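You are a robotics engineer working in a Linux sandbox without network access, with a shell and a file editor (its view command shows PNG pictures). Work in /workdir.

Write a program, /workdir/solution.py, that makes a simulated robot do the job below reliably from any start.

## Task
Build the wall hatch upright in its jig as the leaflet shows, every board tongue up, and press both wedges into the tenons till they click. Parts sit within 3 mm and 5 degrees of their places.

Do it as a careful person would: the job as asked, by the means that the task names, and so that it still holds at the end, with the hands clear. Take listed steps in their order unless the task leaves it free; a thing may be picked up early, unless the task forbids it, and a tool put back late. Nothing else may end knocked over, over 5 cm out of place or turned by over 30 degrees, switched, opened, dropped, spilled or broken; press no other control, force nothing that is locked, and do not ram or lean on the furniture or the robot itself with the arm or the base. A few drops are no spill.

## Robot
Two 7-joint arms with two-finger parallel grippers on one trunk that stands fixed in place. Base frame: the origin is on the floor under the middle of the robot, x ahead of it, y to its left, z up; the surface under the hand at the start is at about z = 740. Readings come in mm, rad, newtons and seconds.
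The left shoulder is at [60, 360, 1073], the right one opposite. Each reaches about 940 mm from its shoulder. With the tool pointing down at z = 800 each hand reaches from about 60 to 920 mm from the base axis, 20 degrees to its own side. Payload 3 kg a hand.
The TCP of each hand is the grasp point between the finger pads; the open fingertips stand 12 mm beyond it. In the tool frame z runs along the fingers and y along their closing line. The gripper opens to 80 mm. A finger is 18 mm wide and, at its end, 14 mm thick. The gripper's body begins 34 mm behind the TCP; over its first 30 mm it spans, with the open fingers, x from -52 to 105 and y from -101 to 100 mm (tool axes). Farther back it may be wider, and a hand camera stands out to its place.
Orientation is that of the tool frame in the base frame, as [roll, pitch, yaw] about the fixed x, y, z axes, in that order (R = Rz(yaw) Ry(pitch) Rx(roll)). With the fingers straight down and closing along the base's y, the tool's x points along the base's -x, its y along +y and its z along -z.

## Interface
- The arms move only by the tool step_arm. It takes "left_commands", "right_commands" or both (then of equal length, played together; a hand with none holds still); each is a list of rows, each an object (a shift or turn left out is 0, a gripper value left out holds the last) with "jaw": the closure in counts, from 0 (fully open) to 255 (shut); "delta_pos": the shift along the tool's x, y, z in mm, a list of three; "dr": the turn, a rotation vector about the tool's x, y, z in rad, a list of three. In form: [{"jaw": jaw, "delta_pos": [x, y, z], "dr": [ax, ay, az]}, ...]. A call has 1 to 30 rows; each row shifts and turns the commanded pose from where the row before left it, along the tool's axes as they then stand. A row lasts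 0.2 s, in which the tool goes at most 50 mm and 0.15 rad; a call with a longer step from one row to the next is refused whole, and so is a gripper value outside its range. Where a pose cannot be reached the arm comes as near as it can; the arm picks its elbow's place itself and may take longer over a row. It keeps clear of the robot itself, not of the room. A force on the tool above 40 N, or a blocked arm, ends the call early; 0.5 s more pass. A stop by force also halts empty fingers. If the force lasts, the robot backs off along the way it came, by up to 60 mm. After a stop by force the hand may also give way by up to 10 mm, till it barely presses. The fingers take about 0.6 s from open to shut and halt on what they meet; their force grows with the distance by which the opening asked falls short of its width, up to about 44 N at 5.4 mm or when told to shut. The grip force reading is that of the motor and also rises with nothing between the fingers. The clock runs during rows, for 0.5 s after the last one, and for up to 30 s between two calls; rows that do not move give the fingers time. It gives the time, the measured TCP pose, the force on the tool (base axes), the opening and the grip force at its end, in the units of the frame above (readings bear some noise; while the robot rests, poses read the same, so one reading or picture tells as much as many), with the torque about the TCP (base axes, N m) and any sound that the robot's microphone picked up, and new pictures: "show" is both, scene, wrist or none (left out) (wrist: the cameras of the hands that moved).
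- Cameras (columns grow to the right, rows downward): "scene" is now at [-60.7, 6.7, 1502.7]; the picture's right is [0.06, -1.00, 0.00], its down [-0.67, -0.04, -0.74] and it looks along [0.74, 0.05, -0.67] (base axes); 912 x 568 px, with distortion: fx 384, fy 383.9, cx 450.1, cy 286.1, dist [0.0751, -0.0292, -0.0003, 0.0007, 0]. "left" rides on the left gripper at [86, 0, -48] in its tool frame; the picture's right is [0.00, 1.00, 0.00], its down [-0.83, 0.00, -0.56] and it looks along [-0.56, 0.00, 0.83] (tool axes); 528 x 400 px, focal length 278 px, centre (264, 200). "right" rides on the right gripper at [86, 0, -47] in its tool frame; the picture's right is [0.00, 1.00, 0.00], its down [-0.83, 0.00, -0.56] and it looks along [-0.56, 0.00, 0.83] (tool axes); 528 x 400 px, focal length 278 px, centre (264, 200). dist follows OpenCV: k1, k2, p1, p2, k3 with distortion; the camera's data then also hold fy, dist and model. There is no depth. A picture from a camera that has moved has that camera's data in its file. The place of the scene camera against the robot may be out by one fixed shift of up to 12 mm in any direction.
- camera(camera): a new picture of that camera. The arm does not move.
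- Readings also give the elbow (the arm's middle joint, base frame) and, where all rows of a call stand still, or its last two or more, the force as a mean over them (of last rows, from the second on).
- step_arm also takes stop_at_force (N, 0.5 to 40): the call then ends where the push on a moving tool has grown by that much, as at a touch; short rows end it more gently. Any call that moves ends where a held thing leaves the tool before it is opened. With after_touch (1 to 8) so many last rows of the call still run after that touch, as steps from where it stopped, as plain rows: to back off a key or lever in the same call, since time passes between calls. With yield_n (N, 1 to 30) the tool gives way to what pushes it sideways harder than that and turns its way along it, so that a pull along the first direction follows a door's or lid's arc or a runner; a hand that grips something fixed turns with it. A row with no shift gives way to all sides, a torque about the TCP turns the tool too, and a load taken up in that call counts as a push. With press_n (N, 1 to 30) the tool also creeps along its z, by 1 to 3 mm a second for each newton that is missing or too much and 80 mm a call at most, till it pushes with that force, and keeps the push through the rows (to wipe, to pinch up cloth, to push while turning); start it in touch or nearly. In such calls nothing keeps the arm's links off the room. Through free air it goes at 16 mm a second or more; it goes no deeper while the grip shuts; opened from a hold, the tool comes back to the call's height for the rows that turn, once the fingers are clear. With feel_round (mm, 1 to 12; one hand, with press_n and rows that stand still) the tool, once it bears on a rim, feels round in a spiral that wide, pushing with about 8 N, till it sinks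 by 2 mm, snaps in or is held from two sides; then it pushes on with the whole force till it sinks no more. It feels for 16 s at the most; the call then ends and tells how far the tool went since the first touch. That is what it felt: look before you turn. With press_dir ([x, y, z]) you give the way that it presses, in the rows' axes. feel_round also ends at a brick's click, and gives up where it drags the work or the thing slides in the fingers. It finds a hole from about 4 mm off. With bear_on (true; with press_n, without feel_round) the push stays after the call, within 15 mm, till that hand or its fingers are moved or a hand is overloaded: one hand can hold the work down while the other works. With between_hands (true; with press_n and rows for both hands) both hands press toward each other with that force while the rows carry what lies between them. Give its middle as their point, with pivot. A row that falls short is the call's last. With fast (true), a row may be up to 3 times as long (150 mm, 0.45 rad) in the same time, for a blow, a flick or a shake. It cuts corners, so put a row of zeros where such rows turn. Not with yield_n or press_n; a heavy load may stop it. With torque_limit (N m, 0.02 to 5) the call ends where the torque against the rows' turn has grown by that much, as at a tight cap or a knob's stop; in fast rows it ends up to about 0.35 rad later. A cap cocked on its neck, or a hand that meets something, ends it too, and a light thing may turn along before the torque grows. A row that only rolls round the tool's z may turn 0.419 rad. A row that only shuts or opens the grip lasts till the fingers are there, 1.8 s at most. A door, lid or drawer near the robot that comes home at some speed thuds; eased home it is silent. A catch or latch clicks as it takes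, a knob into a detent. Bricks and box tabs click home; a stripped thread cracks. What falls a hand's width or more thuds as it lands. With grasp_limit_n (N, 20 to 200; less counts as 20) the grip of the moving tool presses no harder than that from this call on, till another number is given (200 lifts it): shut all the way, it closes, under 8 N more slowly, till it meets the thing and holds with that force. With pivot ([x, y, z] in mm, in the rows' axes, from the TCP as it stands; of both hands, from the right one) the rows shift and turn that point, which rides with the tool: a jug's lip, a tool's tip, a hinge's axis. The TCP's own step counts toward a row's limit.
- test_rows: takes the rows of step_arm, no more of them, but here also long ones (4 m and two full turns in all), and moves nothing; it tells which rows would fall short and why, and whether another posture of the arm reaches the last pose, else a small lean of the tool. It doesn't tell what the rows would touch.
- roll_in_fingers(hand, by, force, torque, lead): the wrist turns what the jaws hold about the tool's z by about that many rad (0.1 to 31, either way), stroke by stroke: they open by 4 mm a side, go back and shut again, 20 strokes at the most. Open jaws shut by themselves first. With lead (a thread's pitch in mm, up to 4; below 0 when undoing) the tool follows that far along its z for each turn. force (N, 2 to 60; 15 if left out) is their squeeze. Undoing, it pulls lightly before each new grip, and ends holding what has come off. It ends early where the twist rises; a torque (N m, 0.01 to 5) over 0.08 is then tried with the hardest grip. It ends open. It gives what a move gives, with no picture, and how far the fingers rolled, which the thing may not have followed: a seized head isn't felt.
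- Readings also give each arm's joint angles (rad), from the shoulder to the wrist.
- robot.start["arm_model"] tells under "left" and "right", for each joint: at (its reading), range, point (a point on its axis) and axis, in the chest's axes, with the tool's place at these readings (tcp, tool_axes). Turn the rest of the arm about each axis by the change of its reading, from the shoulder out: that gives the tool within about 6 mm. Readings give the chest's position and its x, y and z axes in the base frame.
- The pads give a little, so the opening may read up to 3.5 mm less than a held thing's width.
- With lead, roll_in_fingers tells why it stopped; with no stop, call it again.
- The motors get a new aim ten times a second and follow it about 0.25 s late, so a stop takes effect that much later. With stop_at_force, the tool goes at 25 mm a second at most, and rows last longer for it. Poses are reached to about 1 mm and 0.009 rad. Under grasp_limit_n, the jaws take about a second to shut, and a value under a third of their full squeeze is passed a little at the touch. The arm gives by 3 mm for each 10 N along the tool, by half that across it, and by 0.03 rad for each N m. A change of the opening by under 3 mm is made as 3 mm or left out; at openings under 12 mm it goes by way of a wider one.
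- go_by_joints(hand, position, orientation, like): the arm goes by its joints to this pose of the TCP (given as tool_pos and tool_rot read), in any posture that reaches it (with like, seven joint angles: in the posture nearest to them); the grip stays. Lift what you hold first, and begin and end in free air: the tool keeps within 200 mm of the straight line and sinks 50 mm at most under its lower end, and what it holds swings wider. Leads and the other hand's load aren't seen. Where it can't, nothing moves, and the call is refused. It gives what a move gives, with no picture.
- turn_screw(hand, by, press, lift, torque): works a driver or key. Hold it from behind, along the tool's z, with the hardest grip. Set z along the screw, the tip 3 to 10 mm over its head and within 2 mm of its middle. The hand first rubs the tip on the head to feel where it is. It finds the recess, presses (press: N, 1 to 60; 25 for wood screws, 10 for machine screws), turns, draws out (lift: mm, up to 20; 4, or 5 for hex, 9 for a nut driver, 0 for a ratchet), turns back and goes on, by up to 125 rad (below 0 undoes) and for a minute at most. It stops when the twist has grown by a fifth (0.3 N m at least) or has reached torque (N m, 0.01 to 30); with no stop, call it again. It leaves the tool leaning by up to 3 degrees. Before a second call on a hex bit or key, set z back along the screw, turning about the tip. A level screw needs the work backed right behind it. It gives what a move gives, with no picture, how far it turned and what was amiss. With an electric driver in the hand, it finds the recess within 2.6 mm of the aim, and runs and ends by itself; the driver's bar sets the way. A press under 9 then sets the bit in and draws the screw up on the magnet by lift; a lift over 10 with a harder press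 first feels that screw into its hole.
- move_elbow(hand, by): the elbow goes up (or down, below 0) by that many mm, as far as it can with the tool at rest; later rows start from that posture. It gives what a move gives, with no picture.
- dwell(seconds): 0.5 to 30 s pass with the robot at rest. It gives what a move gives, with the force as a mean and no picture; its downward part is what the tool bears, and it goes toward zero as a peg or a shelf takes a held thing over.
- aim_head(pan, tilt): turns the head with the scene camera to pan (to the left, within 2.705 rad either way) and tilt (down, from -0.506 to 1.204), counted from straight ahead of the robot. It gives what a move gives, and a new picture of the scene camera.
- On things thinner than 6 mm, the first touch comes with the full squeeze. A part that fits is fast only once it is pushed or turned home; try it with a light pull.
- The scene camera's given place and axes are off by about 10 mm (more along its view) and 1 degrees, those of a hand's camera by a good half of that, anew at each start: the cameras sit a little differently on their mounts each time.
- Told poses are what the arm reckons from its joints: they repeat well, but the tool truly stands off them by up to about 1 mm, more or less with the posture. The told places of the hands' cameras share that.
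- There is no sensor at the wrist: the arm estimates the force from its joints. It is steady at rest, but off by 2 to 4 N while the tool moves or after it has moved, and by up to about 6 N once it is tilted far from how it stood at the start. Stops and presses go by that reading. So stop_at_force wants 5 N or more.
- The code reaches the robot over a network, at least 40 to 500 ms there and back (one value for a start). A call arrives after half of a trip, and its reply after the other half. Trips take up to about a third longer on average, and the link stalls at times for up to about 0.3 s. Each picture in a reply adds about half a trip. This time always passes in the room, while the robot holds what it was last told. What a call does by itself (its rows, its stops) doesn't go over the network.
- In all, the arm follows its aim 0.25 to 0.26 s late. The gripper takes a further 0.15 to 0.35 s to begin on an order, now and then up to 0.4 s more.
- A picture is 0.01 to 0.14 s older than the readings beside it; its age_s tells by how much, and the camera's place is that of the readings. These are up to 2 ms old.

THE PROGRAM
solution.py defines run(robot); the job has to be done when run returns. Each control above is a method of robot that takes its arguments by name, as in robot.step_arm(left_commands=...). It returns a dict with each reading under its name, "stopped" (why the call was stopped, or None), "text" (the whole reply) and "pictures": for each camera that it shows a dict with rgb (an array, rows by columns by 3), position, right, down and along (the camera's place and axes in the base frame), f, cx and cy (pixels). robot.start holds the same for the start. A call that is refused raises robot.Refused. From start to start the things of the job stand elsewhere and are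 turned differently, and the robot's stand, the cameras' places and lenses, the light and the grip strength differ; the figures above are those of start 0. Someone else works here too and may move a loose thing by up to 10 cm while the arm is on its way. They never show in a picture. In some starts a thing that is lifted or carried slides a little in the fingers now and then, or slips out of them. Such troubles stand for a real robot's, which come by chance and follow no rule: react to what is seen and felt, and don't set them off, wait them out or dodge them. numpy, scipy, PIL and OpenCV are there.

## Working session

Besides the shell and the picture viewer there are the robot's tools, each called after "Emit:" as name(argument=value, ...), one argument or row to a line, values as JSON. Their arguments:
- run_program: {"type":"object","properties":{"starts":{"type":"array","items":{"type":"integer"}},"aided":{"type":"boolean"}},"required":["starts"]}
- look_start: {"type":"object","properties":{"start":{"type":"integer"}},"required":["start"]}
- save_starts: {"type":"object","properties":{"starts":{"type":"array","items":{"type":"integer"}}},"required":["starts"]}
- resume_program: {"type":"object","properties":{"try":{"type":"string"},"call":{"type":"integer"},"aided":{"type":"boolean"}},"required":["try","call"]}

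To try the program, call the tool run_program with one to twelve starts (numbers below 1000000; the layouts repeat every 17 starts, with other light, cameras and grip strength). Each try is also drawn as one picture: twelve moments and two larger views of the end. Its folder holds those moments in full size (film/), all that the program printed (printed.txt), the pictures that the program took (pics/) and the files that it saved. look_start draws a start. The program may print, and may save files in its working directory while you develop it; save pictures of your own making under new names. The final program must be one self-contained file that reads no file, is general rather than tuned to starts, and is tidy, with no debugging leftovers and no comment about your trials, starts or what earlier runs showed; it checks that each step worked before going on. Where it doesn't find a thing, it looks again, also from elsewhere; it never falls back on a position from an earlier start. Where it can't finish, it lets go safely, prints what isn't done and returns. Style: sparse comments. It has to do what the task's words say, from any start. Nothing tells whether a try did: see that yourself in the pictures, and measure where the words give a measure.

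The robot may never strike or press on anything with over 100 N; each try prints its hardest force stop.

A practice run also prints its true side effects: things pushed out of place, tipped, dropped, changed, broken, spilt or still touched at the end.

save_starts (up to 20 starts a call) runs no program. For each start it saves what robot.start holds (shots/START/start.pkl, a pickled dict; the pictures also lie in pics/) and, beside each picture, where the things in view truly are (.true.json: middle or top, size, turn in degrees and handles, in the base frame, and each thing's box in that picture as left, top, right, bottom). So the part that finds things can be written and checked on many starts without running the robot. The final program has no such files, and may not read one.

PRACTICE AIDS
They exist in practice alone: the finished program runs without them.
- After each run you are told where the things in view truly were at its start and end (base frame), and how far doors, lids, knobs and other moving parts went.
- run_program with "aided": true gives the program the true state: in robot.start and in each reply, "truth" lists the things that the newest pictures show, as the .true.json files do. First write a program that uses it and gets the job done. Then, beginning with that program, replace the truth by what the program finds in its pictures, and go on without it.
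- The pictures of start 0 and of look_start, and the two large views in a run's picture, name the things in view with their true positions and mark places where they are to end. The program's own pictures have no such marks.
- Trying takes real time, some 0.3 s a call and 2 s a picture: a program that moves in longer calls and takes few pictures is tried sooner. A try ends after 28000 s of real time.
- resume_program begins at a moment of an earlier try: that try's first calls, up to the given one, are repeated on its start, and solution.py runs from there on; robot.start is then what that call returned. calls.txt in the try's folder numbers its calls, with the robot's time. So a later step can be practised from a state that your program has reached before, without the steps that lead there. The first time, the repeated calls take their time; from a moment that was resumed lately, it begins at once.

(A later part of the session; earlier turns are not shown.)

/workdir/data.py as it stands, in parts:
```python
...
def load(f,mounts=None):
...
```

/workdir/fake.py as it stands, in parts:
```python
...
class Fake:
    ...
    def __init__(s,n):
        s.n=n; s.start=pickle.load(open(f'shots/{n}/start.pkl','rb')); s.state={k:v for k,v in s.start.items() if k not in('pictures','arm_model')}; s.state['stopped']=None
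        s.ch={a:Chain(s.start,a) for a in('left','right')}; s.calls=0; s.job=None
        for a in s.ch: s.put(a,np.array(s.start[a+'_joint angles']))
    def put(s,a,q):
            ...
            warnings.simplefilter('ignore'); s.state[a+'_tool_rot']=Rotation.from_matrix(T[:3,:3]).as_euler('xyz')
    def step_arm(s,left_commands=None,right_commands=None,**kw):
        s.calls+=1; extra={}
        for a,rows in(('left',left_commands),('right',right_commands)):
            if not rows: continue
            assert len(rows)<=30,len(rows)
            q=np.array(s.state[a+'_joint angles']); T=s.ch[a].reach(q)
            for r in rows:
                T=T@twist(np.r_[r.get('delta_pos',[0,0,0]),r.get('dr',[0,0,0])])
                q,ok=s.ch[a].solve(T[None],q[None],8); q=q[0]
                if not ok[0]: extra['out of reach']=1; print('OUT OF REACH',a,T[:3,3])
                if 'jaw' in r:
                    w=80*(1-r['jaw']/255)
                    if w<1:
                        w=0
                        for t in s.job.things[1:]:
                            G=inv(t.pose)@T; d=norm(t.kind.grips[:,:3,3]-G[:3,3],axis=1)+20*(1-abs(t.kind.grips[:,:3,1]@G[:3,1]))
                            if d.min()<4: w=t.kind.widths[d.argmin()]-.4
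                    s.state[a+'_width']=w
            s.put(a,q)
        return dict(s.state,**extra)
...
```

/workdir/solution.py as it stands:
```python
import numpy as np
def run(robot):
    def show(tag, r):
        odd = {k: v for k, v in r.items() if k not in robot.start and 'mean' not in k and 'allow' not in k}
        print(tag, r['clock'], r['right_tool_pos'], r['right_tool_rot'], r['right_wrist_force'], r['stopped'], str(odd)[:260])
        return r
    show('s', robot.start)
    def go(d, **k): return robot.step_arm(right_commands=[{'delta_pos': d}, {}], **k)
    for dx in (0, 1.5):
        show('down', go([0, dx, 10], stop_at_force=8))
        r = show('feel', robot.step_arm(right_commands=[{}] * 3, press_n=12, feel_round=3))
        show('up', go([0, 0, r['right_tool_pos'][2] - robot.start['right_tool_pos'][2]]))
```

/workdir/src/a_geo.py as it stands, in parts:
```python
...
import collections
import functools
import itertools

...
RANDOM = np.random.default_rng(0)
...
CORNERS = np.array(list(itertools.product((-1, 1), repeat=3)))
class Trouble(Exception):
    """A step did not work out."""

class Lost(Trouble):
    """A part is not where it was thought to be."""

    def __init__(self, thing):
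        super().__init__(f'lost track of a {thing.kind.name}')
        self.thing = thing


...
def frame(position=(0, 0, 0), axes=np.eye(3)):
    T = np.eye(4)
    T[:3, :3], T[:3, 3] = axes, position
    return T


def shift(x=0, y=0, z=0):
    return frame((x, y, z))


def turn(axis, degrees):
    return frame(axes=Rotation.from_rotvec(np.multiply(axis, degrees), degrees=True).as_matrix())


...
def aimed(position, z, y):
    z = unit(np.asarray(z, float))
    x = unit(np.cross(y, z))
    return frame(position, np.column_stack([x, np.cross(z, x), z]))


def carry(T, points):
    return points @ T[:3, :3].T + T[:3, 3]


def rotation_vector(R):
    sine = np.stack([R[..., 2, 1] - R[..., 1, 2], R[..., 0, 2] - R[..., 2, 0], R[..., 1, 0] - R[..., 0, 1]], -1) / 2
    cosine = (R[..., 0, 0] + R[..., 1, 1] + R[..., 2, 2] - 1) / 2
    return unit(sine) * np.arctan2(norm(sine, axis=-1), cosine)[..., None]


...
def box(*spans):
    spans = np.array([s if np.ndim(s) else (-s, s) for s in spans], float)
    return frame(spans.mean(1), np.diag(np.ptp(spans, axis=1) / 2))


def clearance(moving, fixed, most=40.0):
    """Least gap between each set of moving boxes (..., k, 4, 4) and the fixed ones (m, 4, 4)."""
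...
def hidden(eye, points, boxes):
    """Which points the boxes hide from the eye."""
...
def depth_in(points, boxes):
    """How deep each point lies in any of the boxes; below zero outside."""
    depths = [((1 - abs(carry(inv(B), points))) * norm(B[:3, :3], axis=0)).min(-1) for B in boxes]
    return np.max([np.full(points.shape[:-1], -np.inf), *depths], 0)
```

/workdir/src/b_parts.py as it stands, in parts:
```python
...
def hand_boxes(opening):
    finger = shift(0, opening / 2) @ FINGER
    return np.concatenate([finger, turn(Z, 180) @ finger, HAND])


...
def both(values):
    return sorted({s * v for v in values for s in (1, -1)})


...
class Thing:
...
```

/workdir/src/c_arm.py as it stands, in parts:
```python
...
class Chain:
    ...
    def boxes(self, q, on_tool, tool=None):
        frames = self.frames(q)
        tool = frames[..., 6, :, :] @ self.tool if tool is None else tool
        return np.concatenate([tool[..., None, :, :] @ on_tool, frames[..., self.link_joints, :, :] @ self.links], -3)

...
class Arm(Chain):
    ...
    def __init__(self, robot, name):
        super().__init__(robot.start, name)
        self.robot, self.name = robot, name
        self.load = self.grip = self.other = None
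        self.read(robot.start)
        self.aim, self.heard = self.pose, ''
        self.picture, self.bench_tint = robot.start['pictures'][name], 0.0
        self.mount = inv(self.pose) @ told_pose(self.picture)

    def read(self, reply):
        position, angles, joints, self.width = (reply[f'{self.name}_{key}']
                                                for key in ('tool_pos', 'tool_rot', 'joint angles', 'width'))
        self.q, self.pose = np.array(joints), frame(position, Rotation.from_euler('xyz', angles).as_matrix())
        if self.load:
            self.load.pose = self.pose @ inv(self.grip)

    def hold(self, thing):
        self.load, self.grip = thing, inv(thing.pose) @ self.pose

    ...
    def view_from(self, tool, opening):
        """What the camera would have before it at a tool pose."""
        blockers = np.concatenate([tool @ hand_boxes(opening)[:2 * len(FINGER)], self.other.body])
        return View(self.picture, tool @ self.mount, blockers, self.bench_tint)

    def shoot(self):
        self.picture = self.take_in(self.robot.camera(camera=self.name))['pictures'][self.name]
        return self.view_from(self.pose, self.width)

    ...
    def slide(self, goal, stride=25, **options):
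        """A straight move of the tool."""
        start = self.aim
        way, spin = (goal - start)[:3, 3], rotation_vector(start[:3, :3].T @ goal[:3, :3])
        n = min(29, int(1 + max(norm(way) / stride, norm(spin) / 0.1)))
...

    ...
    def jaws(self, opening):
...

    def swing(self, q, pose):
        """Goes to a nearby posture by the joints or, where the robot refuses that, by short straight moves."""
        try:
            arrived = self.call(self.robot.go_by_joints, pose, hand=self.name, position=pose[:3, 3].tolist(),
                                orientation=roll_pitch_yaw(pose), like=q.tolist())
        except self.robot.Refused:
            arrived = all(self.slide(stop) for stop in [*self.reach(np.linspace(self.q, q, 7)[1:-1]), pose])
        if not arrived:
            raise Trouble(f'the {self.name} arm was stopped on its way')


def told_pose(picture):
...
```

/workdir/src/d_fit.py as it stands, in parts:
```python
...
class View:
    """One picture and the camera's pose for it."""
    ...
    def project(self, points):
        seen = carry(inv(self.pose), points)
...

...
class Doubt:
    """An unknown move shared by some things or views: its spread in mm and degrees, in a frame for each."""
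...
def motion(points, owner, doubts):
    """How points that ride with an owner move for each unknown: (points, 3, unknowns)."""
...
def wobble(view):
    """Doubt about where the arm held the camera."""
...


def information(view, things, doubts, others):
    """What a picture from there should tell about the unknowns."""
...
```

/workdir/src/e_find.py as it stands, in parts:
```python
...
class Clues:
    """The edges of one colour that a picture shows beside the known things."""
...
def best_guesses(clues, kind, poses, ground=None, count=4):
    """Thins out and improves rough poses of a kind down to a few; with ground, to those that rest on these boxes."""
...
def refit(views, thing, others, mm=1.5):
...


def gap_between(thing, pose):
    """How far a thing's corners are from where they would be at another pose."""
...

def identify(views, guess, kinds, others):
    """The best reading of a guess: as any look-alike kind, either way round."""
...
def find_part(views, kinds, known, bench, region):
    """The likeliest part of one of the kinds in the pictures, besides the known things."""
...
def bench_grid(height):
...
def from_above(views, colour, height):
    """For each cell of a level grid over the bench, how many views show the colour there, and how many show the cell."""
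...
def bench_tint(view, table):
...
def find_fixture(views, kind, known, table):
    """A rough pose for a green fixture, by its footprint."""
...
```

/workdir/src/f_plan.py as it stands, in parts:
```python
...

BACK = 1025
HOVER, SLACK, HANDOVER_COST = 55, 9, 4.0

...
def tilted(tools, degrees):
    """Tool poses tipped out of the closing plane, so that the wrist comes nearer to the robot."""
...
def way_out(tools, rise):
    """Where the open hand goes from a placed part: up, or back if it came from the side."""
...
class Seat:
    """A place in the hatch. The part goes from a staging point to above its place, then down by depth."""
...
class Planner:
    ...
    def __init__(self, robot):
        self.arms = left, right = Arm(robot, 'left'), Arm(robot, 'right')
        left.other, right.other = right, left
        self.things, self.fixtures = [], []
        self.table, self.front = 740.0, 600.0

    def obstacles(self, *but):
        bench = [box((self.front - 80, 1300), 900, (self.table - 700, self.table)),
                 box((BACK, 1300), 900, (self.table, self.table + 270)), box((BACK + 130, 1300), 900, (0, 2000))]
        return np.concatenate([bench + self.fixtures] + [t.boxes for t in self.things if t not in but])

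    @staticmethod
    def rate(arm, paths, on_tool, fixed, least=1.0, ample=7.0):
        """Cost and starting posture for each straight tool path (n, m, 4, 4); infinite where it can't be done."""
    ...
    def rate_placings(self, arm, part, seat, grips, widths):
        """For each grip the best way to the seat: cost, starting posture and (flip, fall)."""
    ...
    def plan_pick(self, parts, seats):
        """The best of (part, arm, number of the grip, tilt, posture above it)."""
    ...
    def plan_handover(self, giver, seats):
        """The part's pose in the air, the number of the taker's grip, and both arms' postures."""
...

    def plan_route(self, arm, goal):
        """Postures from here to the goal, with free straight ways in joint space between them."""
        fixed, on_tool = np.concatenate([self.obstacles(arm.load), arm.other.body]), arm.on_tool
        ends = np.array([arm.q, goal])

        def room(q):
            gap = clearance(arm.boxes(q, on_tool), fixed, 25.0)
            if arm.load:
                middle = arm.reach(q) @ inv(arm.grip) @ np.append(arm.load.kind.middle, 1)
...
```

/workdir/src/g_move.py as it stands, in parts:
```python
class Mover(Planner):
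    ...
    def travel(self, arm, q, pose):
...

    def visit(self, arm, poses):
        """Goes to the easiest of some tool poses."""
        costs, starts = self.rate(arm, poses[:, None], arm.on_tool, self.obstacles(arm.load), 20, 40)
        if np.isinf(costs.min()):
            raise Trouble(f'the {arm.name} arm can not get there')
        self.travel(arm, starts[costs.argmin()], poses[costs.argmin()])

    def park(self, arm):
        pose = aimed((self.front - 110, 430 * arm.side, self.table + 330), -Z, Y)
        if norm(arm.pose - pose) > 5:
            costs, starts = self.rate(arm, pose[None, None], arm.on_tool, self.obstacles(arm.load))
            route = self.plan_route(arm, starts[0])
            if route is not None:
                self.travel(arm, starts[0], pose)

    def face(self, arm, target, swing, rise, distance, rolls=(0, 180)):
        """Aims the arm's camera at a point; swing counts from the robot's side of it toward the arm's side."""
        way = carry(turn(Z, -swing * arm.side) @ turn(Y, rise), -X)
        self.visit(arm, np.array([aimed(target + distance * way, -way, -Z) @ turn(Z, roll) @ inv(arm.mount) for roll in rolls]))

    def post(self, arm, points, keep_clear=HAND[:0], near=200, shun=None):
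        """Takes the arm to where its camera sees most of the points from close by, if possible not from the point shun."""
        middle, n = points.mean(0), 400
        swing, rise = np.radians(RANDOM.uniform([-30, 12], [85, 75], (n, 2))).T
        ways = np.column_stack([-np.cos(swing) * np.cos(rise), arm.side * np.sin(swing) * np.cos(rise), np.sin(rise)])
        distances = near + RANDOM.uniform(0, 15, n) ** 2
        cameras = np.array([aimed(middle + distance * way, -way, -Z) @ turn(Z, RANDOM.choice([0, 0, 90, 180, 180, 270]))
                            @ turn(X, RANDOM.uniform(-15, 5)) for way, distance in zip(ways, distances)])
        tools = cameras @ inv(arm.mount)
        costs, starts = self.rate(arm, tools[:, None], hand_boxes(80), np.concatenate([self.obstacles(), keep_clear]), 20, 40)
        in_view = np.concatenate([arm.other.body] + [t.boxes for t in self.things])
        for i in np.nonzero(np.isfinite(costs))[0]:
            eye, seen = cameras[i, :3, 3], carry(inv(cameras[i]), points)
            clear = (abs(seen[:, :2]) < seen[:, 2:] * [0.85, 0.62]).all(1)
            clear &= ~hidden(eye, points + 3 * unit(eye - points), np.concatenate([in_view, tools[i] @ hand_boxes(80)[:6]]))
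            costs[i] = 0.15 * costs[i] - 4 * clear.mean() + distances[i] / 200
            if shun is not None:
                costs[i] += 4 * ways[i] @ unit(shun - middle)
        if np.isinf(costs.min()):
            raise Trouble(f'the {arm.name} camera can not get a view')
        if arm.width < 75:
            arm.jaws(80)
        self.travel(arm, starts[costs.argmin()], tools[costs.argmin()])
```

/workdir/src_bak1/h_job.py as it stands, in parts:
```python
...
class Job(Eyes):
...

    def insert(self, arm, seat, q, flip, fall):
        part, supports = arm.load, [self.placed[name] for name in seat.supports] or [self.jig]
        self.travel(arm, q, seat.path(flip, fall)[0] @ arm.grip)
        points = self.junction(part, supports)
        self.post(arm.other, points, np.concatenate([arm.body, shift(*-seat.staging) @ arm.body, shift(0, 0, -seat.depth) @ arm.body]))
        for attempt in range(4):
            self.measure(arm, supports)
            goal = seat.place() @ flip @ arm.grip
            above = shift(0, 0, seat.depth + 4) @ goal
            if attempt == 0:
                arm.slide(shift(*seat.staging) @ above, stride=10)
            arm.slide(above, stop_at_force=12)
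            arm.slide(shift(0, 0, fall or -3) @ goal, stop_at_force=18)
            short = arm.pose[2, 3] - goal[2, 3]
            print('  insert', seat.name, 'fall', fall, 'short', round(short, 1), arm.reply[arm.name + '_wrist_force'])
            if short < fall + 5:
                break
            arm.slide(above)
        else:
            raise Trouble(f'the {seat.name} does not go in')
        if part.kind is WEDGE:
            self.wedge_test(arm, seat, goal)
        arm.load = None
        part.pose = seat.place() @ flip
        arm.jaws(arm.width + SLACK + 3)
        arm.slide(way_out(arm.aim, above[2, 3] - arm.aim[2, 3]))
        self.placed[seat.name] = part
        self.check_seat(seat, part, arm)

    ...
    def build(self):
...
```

```bash
cd /workdir && python - <<'E'
s=open('src/f_plan.py').read()
s=s.replace("BACK = 1025\n","")
s=s.replace('''        self.things, self.fixtures = [], []
        self.table, self.front = 740.0, 600.0

    def obstacles(self, *but):
        bench = [box((self.front - 80, 1300), 900, (self.table - 700, self.table)),
                 box((BACK, 1300), 900, (self.table, self.table + 270)), box((BACK + 130, 1300), 900, (0, 2000))]
        return np.concatenate([bench + self.fixtures] + [t.boxes for t in self.things if t not in but])
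''','''        self.things, self.table, self.front = [], 740.0, 600.0
        self.unexplored = [box((950, 1400), 900, (self.table, self.table + 280))]

    @property
    def bench(self):
        return box((-400, 1400), 900, (0, self.table))

    def missing(self):
        return PARTS - collections.Counter(t.kind for t in self.things)

    def obstacles(self, *but):
        room = [self.bench, box(200, 200, (0, 1700)), box((1160, 1400), 900, (0, 2000)), *self.unexplored]
        if self.missing():
            room.append(box((self.front - 40, 1400), 900, (0, self.table + 60)))
        return np.concatenate([room] + [t.boxes for t in self.things if t not in but])
''')
s=s.replace('''    def plan_route(self''','''    def plan_rest(self, arm):
        """A tool pose that lays the load on a free spot of the bench, and the posture above it."""
        kind, fixed = arm.load.kind, self.obstacles(arm.load)
        poses = []
        for _ in range(800):
            x, y, yaw = RANDOM.uniform([self.front + 40, -500, 0], [self.front + 300, 500, 360])
            pose = shift(x, y) @ turn(Z, yaw) @ turn(Y, 90) @ turn(Z, 90 * RANDOM.integers(4)) @ inv(kind.core)
            lowest = min(carry(B, CORNERS)[:, 2].min() for B in pose @ kind.hull)
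            poses.append(shift(0, 0, self.table - lowest + RANDOM.choice([2, 2, 15, 30])) @ pose)
        poses = np.array(poses)
        poses = poses[clearance(poses[:, None] @ kind.hull, fixed[1:]) > 20]
        paths = np.stack([shift(0, 0, h) @ poses @ arm.grip for h in (HOVER, 0)], 1)
        costs, starts = self.rate(arm, paths, hand_boxes(arm.width + SLACK), fixed)
        costs += (poses @ kind.hull[0])[:, 2, 3] / 5
        if np.isinf(costs.min(initial=np.inf)):
            raise Trouble(f'no place to put the {kind.name} down')
        return paths[costs.argmin(), 1], starts[costs.argmin()]

    def plan_route(self''')
open('src/f_plan.py','w').write(s)

s=open('src/g_move.py').read()
i=s.index("    def visit(self")
s=s[:i]+'''    def park(self, arm):
        pose = aimed((self.front - 110, 430 * arm.side, self.table + 330), -Z, Y)
        if norm(arm.pose - pose) > 5:
            costs, starts = self.rate(arm, pose[None, None], arm.on_tool, self.obstacles(arm.load))
            if np.isfinite(costs[0]) and self.plan_route(arm, starts[0]) is not None:
                self.travel(arm, starts[0], pose)

    def viewpoints(self, arm, target, outlooks, keep_clear=HAND[:0]):
        """The reachable ones of some camera poses, as (cost, posture, tool pose).

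        An outlook is (distance, swing, rise, roll); the swing counts from the robot's side of the target toward the arm's.
        """
        tools = []
        for distance, swing, rise, roll in outlooks:
            way = carry(turn(Z, -swing * arm.side) @ turn(Y, rise), -X)
            tools.append(aimed(target + distance * way, -way, -Z) @ turn(Z, roll) @ inv(arm.mount))
        fixed = np.concatenate([self.obstacles(), keep_clear])
        costs, starts = self.rate(arm, np.array(tools)[:, None], hand_boxes(80), fixed, 20, 40)
        return [option for option in zip(costs, starts, tools) if np.isfinite(option[0])]

    def post(self, arm, options):
        """Takes an empty hand to the best viewpoint that there is a way to; tells whether it got there."""
        for _, q, tool in sorted(options, key=lambda option: option[0])[:3]:
            try:
                if q is not None:
                    self.travel(arm, q, tool)
                    if arm.width < 75:
                        arm.jaws(80)
                return True
            except Lost:
                raise
            except Trouble:
                continue
        return False
'''
open('src/g_move.py','w').write(s)
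E
cat > src/h_eyes.py <<'E'


# ---------------------------------------------------------------- looking

CALIBRATION = ((0, 80, (0,)), (55, 42, (0,)), (0, 55, (180,)), (0, 75, (90, 270)), (-25, 45, (0,)))
AROUND = ((0, 82, (0, 180)), (-35, 55, (0, 180)), (0, 48, (0, 180)), (55, 55, (0, 180)))
SLIDE_IN_FINGERS, ARM_ERROR, PLAY = ((4, 0.5, 3), (0.8, 2.5, 0.8)), (1.2, 0.15), ((0.25, 0.25, 0.1), 0.15)


class Eyes(Mover):
    """Finds the things on the bench and keeps track of them."""

    def __init__(self, robot):
        super().__init__(robot)
        self.robot, self.jig, self.placed = robot, None, {}

    def loose(self, *kinds):
        held = [arm.load for arm in self.arms]
        return [t for t in self.things if t.kind in (kinds or PARTS) and t not in [*self.placed.values(), *held]]

    def look(self, arm, target, distance, sides):
        return [arm.shoot() for swing, rise, rolls in sides
                if self.post(arm, self.viewpoints(arm, target, [(distance, swing, rise, roll) for roll in rolls]))]

    def spot_jig(self):
        for pan in (0, 0.5, -0.5):
            picture = self.robot.aim_head(pan=pan, tilt=0.75)['pictures']['scene']
            lens = np.array([[picture['f'], 0, picture['cx']], [0, picture['f'], picture['cy']], [0, 0, 1]])
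            straight = cv2.undistort(picture['rgb'], lens, np.array(picture.get('dist', [0] * 5), float))
            view = View({**picture, 'rgb': straight}, told_pose(picture), HAND[:0])
            view.bench_tint = bench_tint(view, self.table)
            if jig := find_fixture([view], JIG, [], self.table):
                return jig
        raise Trouble('the jig is nowhere to be seen')

    def calibrate(self, arm):
        """Works out where the jig stands and how the arm's camera really sits, from several views of the jig."""
        views, tools = [], []
        for distance, side in itertools.product((320, 280, 360), CALIBRATION):
            for view in self.look(arm, self.jig.middle, distance, [side]):
                views.append(view)
                tools.append(arm.pose)
            if len(views) < 4 or side is not CALIBRATION[-1]:
                continue
            arm.bench_tint = bench_tint(views[0], self.table)
            for view, tool in zip(views, tools):
                view.pose, view.bench_tint = tool @ arm.mount, arm.bench_tint
            if jig := find_fixture(views, JIG, [], self.table):
                doubts = [Doubt(((6, 6, 1), (0, 0, 2)), (jig, jig.pose)), Doubt((7, 0.6), *((view, view.pose) for view in views))]
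                fit(views, [jig], doubts + [Doubt((0.5, 0.1), pair) for pair in zip(views, tools)], [])
                if evidence(views, jig, []).convinces:
                    mount = np.mean([inv(tool) @ view.pose for view, tool in zip(views, tools)], 0)
                    arm.mount = aimed(mount[:3, 3], mount[:3, 2], mount[:3, 1])
                    self.jig.pose = jig.pose
                    return views
        raise Trouble(f'the {arm.name} camera does not make out the jig')

    def survey(self):
        for arm in self.arms:
            self.park(arm)
        self.jig = self.spot_jig()
        self.things.append(self.jig)
        views = []
        for arm in self.arms:
            views += self.calibrate(arm)
            views += self.look(arm, self.jig.middle + 320 * arm.side * Y, 380, AROUND)
            self.park(arm)
        self.table = self.jig.boxes[0, 2, 3] - JIG.size[2] / 2
        for kind in NESTS:
            if fixture := find_fixture(views, kind, self.things, self.table):
                fit(views, [fixture], [Doubt(((3, 3, 0.3), (0, 0, 1.5)), (fixture, fixture.pose))], self.things)
                self.things.append(fixture)
        self.find_missing(views)
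        self.map_bench(views)

    def map_bench(self, views):
        """Finds the bench's front edge, and fences off whatever is not plain bench behind the jig."""
        grid = bench_grid(self.table)
        free = (from_above(views, PALE, self.table)[0] > 1) | (depth_in(grid + 5 * Z, [B for t in self.things for B in t.boxes]) > -25)
        free = cv2.medianBlur(np.uint8(free), 15) > 0
        x, y = grid[:, 0, 0], grid[0, :, 1]
        self.front = np.median(x[free.argmax(0)][free.any(0)]) + 40
        backs = np.where(free | (x < self.jig.middle[0] + 100)[:, None], x[-1], x[:, None]).min(0)
        self.unexplored = [box((backs[n].min(), 1400), (y[n[0]], y[n[-1]] + CELL), (0, self.table + 280))
                           for n in np.array_split(np.arange(len(y)), 16)]

    def find_missing(self, views, likely=()):
        """Looks for the missing parts in the places made for them, then anywhere on the bench."""
        places = [(kinds, t.pose @ pose) for t in self.things for kinds, pose in NESTS.get(t.kind, ())] + list(likely)
        guesses = {Thing(kinds[0], pose): kinds for kinds, pose in places if set(kinds) & set(self.missing())}
        guesses = {guess: kinds for guess, kinds in guesses.items() if all(norm(t.middle - guess.middle) > 10 for t in self.things)}
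        for guess, kinds in guesses.items():
            others = self.things + [other for other in guesses if other is not guess]
            readings = {identify(views, Thing(kind, guess.pose), [kind], others) for kind in kinds if kind in self.missing()}
            self.things += [thing for thing in readings if evidence(views, thing, others).convinces][:1]
        region = box((self.front - 50, 1150), 750, (self.table - 5, self.table + 340))
        while self.missing() and (thing := find_part(views, list(self.missing()), self.things, self.bench, region)):
            self.things.append(thing)

    def search(self, near, likely):
        """Looks round the bench, from a point outward, until every part is accounted for."""
        middle = self.jig.middle
        near = np.clip(near, middle - [150, 500, 0], middle + [120, 500, 0])
        spots = sorted((middle + [x, y, 0] for x in (-100, 120) for y in (-450, -150, 150, 450)), key=lambda spot: norm(spot - near))
        for spot in [near, *spots]:
            views = []
            for arm in self.arms:
                if (spot - middle)[1] * arm.side > -160:
                    views += self.look(arm, spot, RANDOM.uniform(320, 380), AROUND)
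            for part in self.loose():
                before = part.pose
                refit(views, part, self.things)
                verdict = evidence(views, part, self.things)
                if verdict.speaks_against and verdict.long_edges > 0:
                    self.things.remove(part)
                elif not verdict.convinces:
                    part.pose = before
            if len(views) > 1:
                self.find_missing(views, likely)
            if not self.missing():
                return
        raise Unfinishable('can not find the ' + ' and the '.join(kind.name for kind in self.missing()))

    def check_pick(self, arm, part):
        view = arm.shoot()
        fit([view], [part], [Doubt(((2, 2, 0.8), (0.6, 0.6, 1)), (part, frame(part.middle)))], self.things, tries=12)
        if not evidence([view], part, self.things)._replace(short_edges=np.nan).convinces:
            raise Lost(part)

    def watch(self, observer, part, references, doubts, views, tolerance, keep_clear=HAND[:0], at_least=0):
        """Adds views until they should tell, within the tolerance, where a part's marks are against the nearest references."""
        marks = carry(part.pose, part.kind.marks)
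        things = [part] + [t for t in references if t in self.things]
        nearest = [max(things[1:], key=lambda t: depth_in(mark, t.boxes), default=references[0]) for mark in marks]
        G = np.concatenate([motion(mark[None], part, doubts) - motion(mark[None], other, doubts) for mark, other in zip(marks, nearest)])

        def spread(*more):
            H = np.eye(G.shape[2]) + sum(information(view, things, doubts, self.things) for view in more) + known
            return np.sqrt((G @ inv(H) * G).sum((1, 2)).max())

        def in_sight(view):
            eye, (_, shown) = view.pose[:3, 3], view.project(around)
            blockers = np.concatenate([view.blockers] + [t.boxes for t in self.things if t not in things])
            return (shown & ~hidden(eye, around, blockers)).mean() - norm(eye - marks.mean(0)) / 1000

        around = (marks[:, None] + 15 * CORNERS).reshape(-1, 3)
        for count in range(max(2, at_least)):
            known = sum(information(view, things, doubts, self.things) for view in views)
            if count >= at_least and spread() < tolerance:
                return
            options = []
            if clearance(observer.body, keep_clear) > 20:
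                options.append((max(spread(observer.view_from(observer.pose, observer.width)) / tolerance, 0.8) - 0.1, None, None))
            if not options or options[0][0] > 0.9 or count or at_least > 1:
                outlooks = [(130 + RANDOM.uniform(0, 18) ** 2, RANDOM.uniform(-50, 90), RANDOM.uniform(10, 75),
                             RANDOM.choice([0, 0, 0, 90, 180, 270])) for _ in range(300)]
                found = [(observer.view_from(tool, 80), cost, q, tool)
                         for cost, q, tool in self.viewpoints(observer, marks.mean(0) - 10 * Z, outlooks, keep_clear)]
                found.sort(key=lambda option: 0.03 * option[1] - in_sight(option[0]) + RANDOM.uniform(0, 0.3))
                options = options[:not count] + [(max(spread(view) / tolerance, 0.8) + 0.03 * cost, q, tool)
                                                 for view, cost, q, tool in found[:30]]
            if self.post(observer, options):
                views.append(observer.shoot())

    def play_of(self, supports):
        return [Doubt(PLAY, (t, t.pose)) for t in supports if t is not self.jig]

    def measure(self, arm, supports=(), tolerance=2.8, keep_clear=None, stay=False):
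        """Finds how the load sits in the hand, and against its supports; with stay, the other hand keeps its place."""
        part, own = arm.load, arm.shoot()
        views, keep_clear = [own] + [arm.other.shoot() for _ in range(stay)], arm.body if keep_clear is None else keep_clear
        doubts = [Doubt(SLIDE_IN_FINGERS, (part, arm.pose)), Doubt(ARM_ERROR, (part, arm.pose), (own, arm.pose)), *self.play_of(supports)]
        for attempt in range(1 if stay else 3):
            if not stay:
                self.watch(arm.other, part, supports or [own], doubts, views, tolerance, keep_clear, 2 * bool(attempt))
            before = {owner: owner.pose for owner in (*supports, *views)}
            readings = []
            for pose in self.poses_in_hand(arm, views):
                for owner in before:
                    owner.pose = before[owner]
                part.pose = pose
                fit(views, [part, *supports], doubts + [wobble(view) for view in views], self.things)
                verdict = evidence(views, part, self.things)
                readings.append((verdict.odds - 15 * bool(readings), verdict, {t: t.pose for t in (part, *supports)}))
                if verdict.convinces and not verdict.short_edges < 0.42:
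                    break
            _, verdict, poses = max(readings, key=lambda reading: reading[0])
            for owner, pose in (before | poses if verdict.convinces else before).items():
                owner.pose = pose
            if verdict.convinces:
                return arm.hold(part)
        part.pose = arm.pose @ inv(arm.grip)
        raise Trouble(f'can not make out the {part.kind.name} in the {arm.name} hand')

    def poses_in_hand(self, arm, views):
        """Yields the expected pose of the load, then others that the pictures suggest."""
        yield arm.pose @ inv(arm.grip)
        taken = np.concatenate([t.boxes for t in self.things if t is not arm.load and t.kind.colour == arm.load.kind.colour] + [HAND[:0]])
        seeds = np.array([arm.pose @ turn(Y, a) @ shift(0, 0, z) @ inv(arm.grip) for a in range(-80, 81, 2) for z in range(-9, 10, 3)])
        yield from best_guesses([Clues(view, arm.load.kind.colour, taken) for view in views], arm.load.kind, seeds, count=3)

    def locate_seated(self, part, supports, observer):
        """Measures a part that was let go in its seat."""
        doubts = [Doubt(((1, 1, 4), (1.2, 0.6, 0.6)), (part, part.pose @ frame(part.kind.marks.mean(0)))), *self.play_of(supports)]
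        views, expected = [], part.pose
        for attempt in range(2):
            self.watch(observer, part, supports, doubts, views, 1.3, observer.other.body, 1 + attempt)
            part.pose = expected
            fit(views, [part, *supports], doubts + [wobble(view) for view in views], self.things)
            if evidence(views, part, self.things).convinces:
                return
        raise Lost(part)
E
cat > src/i_job.py <<'E'


# ---------------------------------------------------------------- the job

ENTRY, SEATED = 12, 1.8


def level(pose, like):
    """The pose's place and long axis, upright and heading as the other pose."""
    return aimed(pose[:3, 3], Z, pose[:3, 1] * np.sign(pose[:3, 1] @ like[:3, 1]))


class Job(Eyes):
    def steps(self):
        """The leaflet's steps; the seats within one may be filled in any order."""
        placed = self.placed

        def on_rail(y, flip):
            return lambda: level(placed['bottom rail'].pose, self.jig.pose) @ shift(0, y, RAIL_HEIGHT) @ turn(Z, flip)

        def between_stiles(z):
            def place():
                left, right = (carry(placed[name].pose, [0, TENON_Y, STILE_BODY]) for name in stiles)
                return aimed((left + right) / 2 + Z * z, Z, left - right)
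            return place

        def in_tenon(name):
            return lambda: level(placed[name].pose @ shift(0, TENON_Y, STILE_BODY + HEAD - 20), self.jig.pose)

        stiles = ['left stile', 'right stile']
        yield [Seat('bottom rail', TONGUED_RAIL, lambda: self.jig.pose, JIG_WALL, [])]
        yield [Seat(name, STILE, on_rail(s * (MORTISE_Y + TENON_Y), 90 + 90 * s), FOOT, ['bottom rail'])
               for name, s in zip(stiles, (1, -1))]
        for n, kind in enumerate([PALE_BOARD] * 4 + [SLOTTED_BOARD, PALE_BOARD]):
            depth = STILE_BODY - n * BOARD_HEIGHT
            yield [Seat(f'board {n + 1}', kind, between_stiles(-depth), depth, stiles, (-40, 0, 1), (0, 20, 40) if n < 3 else (0,))]
        yield [Seat('top rail', GROOVED_RAIL, between_stiles(0), HEAD, stiles)]
        yield [Seat(name.replace('stile', 'wedge'), WEDGE, in_tenon(name), 20, [name, 'top rail']) for name in stiles]

    def supports(self, seat):
        return [self.placed[name] for name in seat.supports] or [self.jig]

    def pick(self, seats):
        part, arm, i, tilt, q = self.plan_pick(self.loose(seats[0].kind), seats)
        grip, width, above = part.kind.grips[i], part.kind.widths[i], shift(0, 0, HOVER)
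        self.travel(arm, q, above @ tilted(part.pose @ grip, tilt))
        arm.jaws(width + tilt / 2 + SLACK)
        self.check_pick(arm, part)
        tool = tilted(part.pose @ grip, tilt)
        arm.slide(above @ tool, stride=15)
        arm.slide(tool, stop_at_force=12)
        if norm((arm.pose - tool)[:3, 3]) < 3:
            arm.jaws(0)
            if -3.5 < arm.width - width < 2 + tilt / 2:
                arm.load, arm.grip = part, grip
                arm.slide(above @ tool, stride=12)
                return arm
            arm.jaws(width + SLACK)
        arm.slide(above @ tool)
        raise Lost(part)

    def hand_over(self, giver, seats):
        part, taker = giver.load, giver.other
        pose, i, q_giver, q_taker = self.plan_handover(giver, seats)
        grip, width, back = part.kind.grips[i], part.kind.widths[i], shift(0, 0, -HOVER)
        self.travel(giver, q_giver, pose @ giver.grip)
        self.travel(taker, q_taker, pose @ grip @ back)
        taker.jaws(width + SLACK + 6)
        self.measure(giver, stay=True)
        tool = part.pose @ grip
        if gap_between(part, pose) > 15:
            return
        taker.slide(tool @ back, stride=15)
        if taker.slide(tool, stop_at_force=12):
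            taker.jaws(0)
            if abs(taker.width - width) < 3:
                taker.hold(part)
                giver.load = None
                giver.jaws(giver.width + SLACK + 6)
                giver.slide(giver.aim @ back)
                return
            taker.jaws(width + SLACK + 6)
        taker.slide(tool @ back)

    @staticmethod
    def lower(arm, height, force):
        """Lowers the tool to a height or a touch; gives what is left of the way."""
        if arm.aim[2, 3] > height:
            arm.slide(shift(0, 0, height - arm.aim[2, 3]) @ arm.aim, stop_at_force=force)
        return arm.pose[2, 3] - height

    def enter(self, arm, seat, path):
        """Takes the load from the staging point down into its seat; tells whether it can be let go."""
        goal, rim = path[-1], path[-1][2, 3] + seat.depth
        return goal, rim

    def insert(self, arm, seat, q, flip, fall):
        part, supports = arm.load, self.supports(seat)
        staging = seat.path(flip, fall)[0]
        self.travel(arm, q, staging @ arm.grip)
        body = arm.boxes(arm.q, arm.on_tool, arm.pose)
        way = np.concatenate([body] + [shift(*-seat.staging) @ shift(0, 0, z) @ body for z in (0, -seat.depth / 2, -seat.depth)])
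        self.measure(arm, supports, 0.8, way)
        if gap_between(part, staging) > 8:
            return
        staging, goal = seat.path(flip, fall)[0] @ arm.grip, seat.place() @ flip @ arm.grip
        above = shift(0, 0, seat.depth + 4) @ goal
        arm.slide(staging, stride=10)
        arm.heard = ''
        try:
            if not (arm.slide(above, stop_at_force=10) and self.enter(arm, seat, goal[2, 3], fall)):
                arm.slide(shift(0, 0, above[2, 3] - arm.aim[2, 3]) @ arm.aim, stride=10)
                arm.slide(staging)
                return
            arm.load, part.pose = None, seat.place() @ flip
            arm.jaws(arm.width + SLACK + 3)
        finally:
            if not arm.load:
                arm.slide(way_out(arm.aim, above[2, 3] - arm.aim[2, 3]))
        self.confirm(seat, part, arm.other, clicked(arm))

    def enter(self, arm, seat, bottom, fall):
        """Takes the load down into its seat, feeling for the way where it is caught; tells whether it can be let go."""
        part, grip = arm.load, arm.grip
        if self.lower(arm, bottom + seat.depth - ENTRY, 9) > 3:
            arm.feel_in(-Z)
            if self.lower(arm, bottom + seat.depth - ENTRY, 9) > 3:
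                return False
        if len(part.kind.marks) > 1:
            expected = carry(part.pose, part.kind.marks)
            try:
                self.measure(arm, self.supports(seat), stay=True)
            except Lost:
                raise
            except Trouble:
                return False
            if (carry(part.pose, part.kind.marks) - expected)[:, 2].max() > 5:
                return False
        if self.lower(arm, bottom + (fall or -3), 16) + fall > 50:
            return False
        if part.kind is WEDGE and not fall and not clicked(arm):
            self.lower(arm, bottom - 12, 30)
        return True

    def confirm(self, seat, part, observer, click=False):
        """Checks that a part sits in its seat, pressing it home where it stands proud."""
        for attempt in range(4):
            self.locate_seated(part, self.supports(seat), observer)
            place = min((seat.place() @ flip for flip in part.kind.flips), key=lambda pose: norm(pose - part.pose))
            heights = (carry(part.pose, part.kind.marks) - carry(place, part.kind.marks))[:, 2]
            if gap_between(part, shift(0, 0, heights.mean()) @ place) > 8:
                break
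            if heights.max() < SEATED and (click or part.kind is not WEDGE):
                self.placed[seat.name] = part
                return
            if attempt < 3:
                presser = self.press_home(part, part.kind.marks[heights.argmax()], heights.max())
                click, observer = click or clicked(presser), presser.other
        raise Trouble(f'the {seat.name} is not in its place')

    def press_home(self, part, mark, proud):
        """Presses a part down with shut fingertips, as near to a mark as they can get."""
        top = max(carry(B, CORNERS)[:, 2].max() for B in part.kind.hull)
        shares, leans = np.transpose(list(itertools.product((1, 0.75, 0.5, 0.25, 0), both((0, 15, 30)))))
        tools = np.array([part.pose @ aimed((0, mark[1] * (share if len(part.kind.marks) > 1 else 1), top), -Z, closing)
                          @ turn(Y, lean) @ shift(0, 0, -13 - abs(lean) / 6)
                          for closing in (X, -X, Y, -Y) for share, lean in zip(shares, leans)])
        paths = np.stack([shift(0, 0, h) @ tools for h in (HOVER, 20, -proud)], 1)
        options = []
        for arm in self.arms:
            costs, starts = self.rate(arm, paths, hand_boxes(0), self.obstacles(part))
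            costs += np.tile(3 * (1 - shares) + abs(leans) / 20, 4)
            options.append((costs.min(), arm, starts[costs.argmin()], paths[costs.argmin()]))
        cost, arm, q, path = min(options, key=lambda option: option[0])
        if np.isinf(cost):
            raise Trouble(f'the {part.kind.name} is out of reach of the fingertips')
        arm.jaws(0)
        self.travel(arm, q, path[0])
        arm.heard = ''
        self.lower(arm, path[-1][2, 3] - 12, 30 if part.kind is WEDGE else 18)
        arm.slide(path[0])
        return arm

    def advance(self, seats):
        """One go at getting a part nearer to one of the seats."""
        arm = next((arm for arm in self.arms if arm.load), None)
        if not arm:
            for seat, part in itertools.product(seats, self.loose(seats[0].kind)):
                if gap_between(part, seat.place()) < 8:
                    return self.confirm(seat, part, self.arms[part.middle[1] < 0])
            arm = self.pick(seats)
        self.measure(arm)
        options = [(seat, *self.rate_placings(arm, arm.load, seat, arm.grip[None], [arm.width])) for seat in seats]
        seat, costs, starts, ways = min(options, key=lambda option: option[1][0])
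        if np.isfinite(costs[0]):
            self.insert(arm, seat, starts[0], *ways[0])
        else:
            self.hand_over(arm, seats)

    def fill(self, step):
        """Keeps at one step of the leaflet until its seats are filled."""
        near, reason = self.jig.middle, 'it does not go in'
        for _ in range(12 * len(step)):
            seats = [seat for seat in step if seat.name not in self.placed]
            if not seats:
                return
            try:
                if self.missing():
                    self.search(near, [((seat.kind,), seat.place()) for seat in seats])
                self.advance(seats)
            except Lost as lost:
                near, reason = lost.thing.middle, lost
                self.things.remove(lost.thing)
            except Trouble as trouble:
                reason = trouble
        if any(seat.name not in self.placed for seat in step):
            raise Unfinishable(f'gave up on the {step[0].kind.name}: {reason}')

    def let_go(self):
        """Puts down what the hands still hold and takes them clear."""
        for arm in self.arms:
            with contextlib.suppress(Trouble):
                if arm.load:
                    tool, q = self.plan_rest(arm)
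                    self.travel(arm, q, shift(0, 0, HOVER) @ tool)
                    self.lower(arm, tool[2, 3] - 2, 8)
                    arm.load = None
                    arm.jaws(arm.width + SLACK)
                    arm.slide(way_out(arm.aim, HOVER))
        for arm in self.arms:
            with contextlib.suppress(Trouble):
                self.park(arm)


def clicked(arm):
    return 'snap' in arm.heard or 'click' in arm.heard


def run(robot):
    job = Job(robot)
    try:
        job.survey()
        for step in job.steps():
            job.fill(step)
    except (Trouble, Unfinishable, robot.Refused) as reason:
        undone = [seat.name for step in job.steps() for seat in step if seat.name not in job.placed]
        print(f'Stopped, {reason}. Not done: {", ".join(undone)}.')
    else:
        print('The hatch is built and both wedges have clicked.')
    job.let_go()
E
python - <<'E'
s=open('/workdir/src/i_job.py').read()
i=s.index("    def enter(self, arm, seat, path)"); j=s.index("    def insert(self")
s=s[:i]+s[j:]
open('/workdir/src/i_job.py','w').write(s)
s=open('/workdir/src/a_geo.py').read()
s=s.replace("import functools\n","import contextlib\nimport functools\n").replace('''class Lost(Trouble):''','''class Unfinishable(Exception):
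    """There is no use in trying on."""


class Lost(Trouble):''')
open('/workdir/src/a_geo.py','w').write(s)
E
cat > debug.py <<'E'


# ======== development harness (not part of the final program)
import pickle, builtins, time, traceback
_log = open('log.txt', 'w', buffering=1)
np.set_printoptions(precision=2, suppress=True, linewidth=250)
def log(*a): builtins.print(*a, file=_log)
def print(*a): log(*a); builtins.print(*a)
def six(T): return np.r_[T[:3, 3], np.degrees(rotation_vector(T[:3, :3]))].round(1)
class D: calls = 0; job = None; truth = None; clock = 0; events = []; t0 = time.process_time()
def brief(x):
    if isinstance(x, Thing): return f'{x.kind.name}{x.middle.round(1)}'
    if isinstance(x, (Arm, Seat, Kind)): return x.name
    if isinstance(x, Evidence): return 'E(%d %.2f %.2f %.2f)' % x
    if isinstance(x, np.ndarray): return str(x[:3, 3].round(1)) if x.shape == (4, 4) else str(x.round(1)) if x.size < 4 else '.'
    if isinstance(x, (list, tuple)): return '[' + ' '.join(brief(y) for y in x[:3]) + (f' ..{len(x)}]' if len(x) > 3 else ']')
    if isinstance(x, float): return '%.1f' % x
    return str(x) if isinstance(x, (int, str, bool, type(None))) else '.'
def traced(cls, name, after=False):
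    f = getattr(cls, name); static = isinstance(cls.__dict__.get(name), staticmethod)
    def g(*a, **k):
        head = name + ' ' + ' '.join(brief(x) for x in (*a[0 if static or cls is Arm else 1:], *k.values()))
        if not after: log('>', D.calls, head)
        try: r = f(*a, **k)
        except Exception as e:
            if not getattr(e, 'told', 0):
                e.told = 1; log('!!', D.calls, name, type(e).__name__, e); D.events.append(f'{D.calls}:{name}:{e}')
                if not isinstance(e, (Trouble, Unfinishable)): log(traceback.format_exc())
            raise
        if after: log('=', D.calls, head, '->', brief(r))
        return r
    setattr(cls, name, staticmethod(g) if static else g)
for n in 'survey calibrate search find_missing pick hand_over insert confirm press_home check_pick locate_seated let_go'.split(): traced(Job, n)
for n in 'lower enter'.split(): traced(Job, n, True)
_feel = Arm.feel_in
def feel_in(self, down): D.events.append(f'{D.calls}:feel {self.load.kind.name}'); _feel(self, down)
Arm.feel_in = feel_in
_measure = Job.measure
def measure(self, arm, *a, **k):
    log('>', D.calls, 'measure', arm.name, brief(a[:2]), k); g = arm.grip; t = time.process_time()
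    try: _measure(self, arm, *a, **k)
    except Trouble as e:
        if not getattr(e, 'told', 0): e.told = 1; log('!!', e); D.events.append(f'{D.calls}:measure:{e}')
        raise
    log('  in hand change', six(inv(arm.grip) @ g), brief(arm.load), '%.1fs' % (time.process_time() - t))
    for t in D.truth or []:
        if norm(arm.load.middle - t['centre']) < 15: log('   truth', t['name'], t['centre'], t['yaw'], t['tilt'])
Job.measure = measure
_evidence = evidence
def evidence(views, thing, others):
    r = _evidence(views, thing, others); log('   ', len(views), 'views', brief(thing), brief(r)); return r
_confirm = Job.confirm
def confirm(self, seat, part, *a):
    _confirm(self, seat, part, *a); log('PLACED', seat.name, six(inv(seat.place()) @ part.pose), 'cpu %.0f' % (time.process_time() - D.t0))
Job.confirm = confirm
class Spy:
    def __init__(s, robot): s.robot, s.start, s.Refused = robot, robot.start, robot.Refused
    def __getattr__(s, name):
        def f(**k):
            SABOTAGE(s, name, k)
            try: r = getattr(s.robot, name)(**k)
            except s.Refused as e: log('REFUSED', name, e); D.events.append(f'{D.calls}:refused'); raise
            D.calls += 1; D.clock = r['clock']
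            odd = {a: b for a, b in r.items() if a not in s.start and 'mean' not in a and 'allow' not in a and a != 'truth'}
            if name == 'camera':
                D.truth = r.get('truth'); J = D.job
                p = dict(r['pictures'][k['camera']]); p['rgb'] = cv2.imencode('.png', p['rgb'])[1]
                pickle.dump(dict(cam=k['camera'], picture=p, truth=D.truth, things=[(t.kind.name, t.pose) for t in J.things],
                    arms={a.name: dict(q=a.q, pose=a.pose, width=a.width, mount=a.mount, tint=a.bench_tint, load=J.things.index(a.load) if a.load else None) for a in J.arms}),
                    open('%03d_%s.pkl' % (D.calls, k['camera']), 'wb'))
                log('     ', D.calls, 'shot', k['camera'])
            else:
                h = k.get('hand') or ('left' if 'left_commands' in k else 'right')
                log('     ', D.calls, r['clock'], h[0], name[:4], r[h + '_tool_pos'], 'w', r[h + '_width'], r[h + '_wrist_force'], np.array(r[h + '_joint angles']), str(odd or '')[:260])
                if name == 'go_by_joints' and r['stopped']: D.events.append(f'{D.calls}:BUMP {r["stopped"][:40]}')
            return r
        return f
_init = Job.__init__
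def init(self, robot): D.job = self; _init(self, robot)
Job.__init__ = init
_run = run
def SABOTAGE(spy, name, k): pass
def run(robot):
    try: _run(Spy(robot))
    finally: print('calls', D.calls, 'clock', D.clock, 'cpu %.0f' % (time.process_time() - D.t0), '; '.join(e[:70] for e in D.events[:14]))
E
cat > build.sh <<'E'
#!/bin/bash
# build.sh [extra files]: development build; build.sh final: the program alone
cd /workdir
if [ "$1" = final ]; then cat src/[a-z]_*.py > solution.py; else cat src/[a-z]_*.py debug.py "$@" > solution.py; fi
python -m py_compile solution.py; python -m pyflakes solution.py 2>/dev/null | head
E
./build.sh; wc -l solution.py
```

```text
1757 solution.py
```

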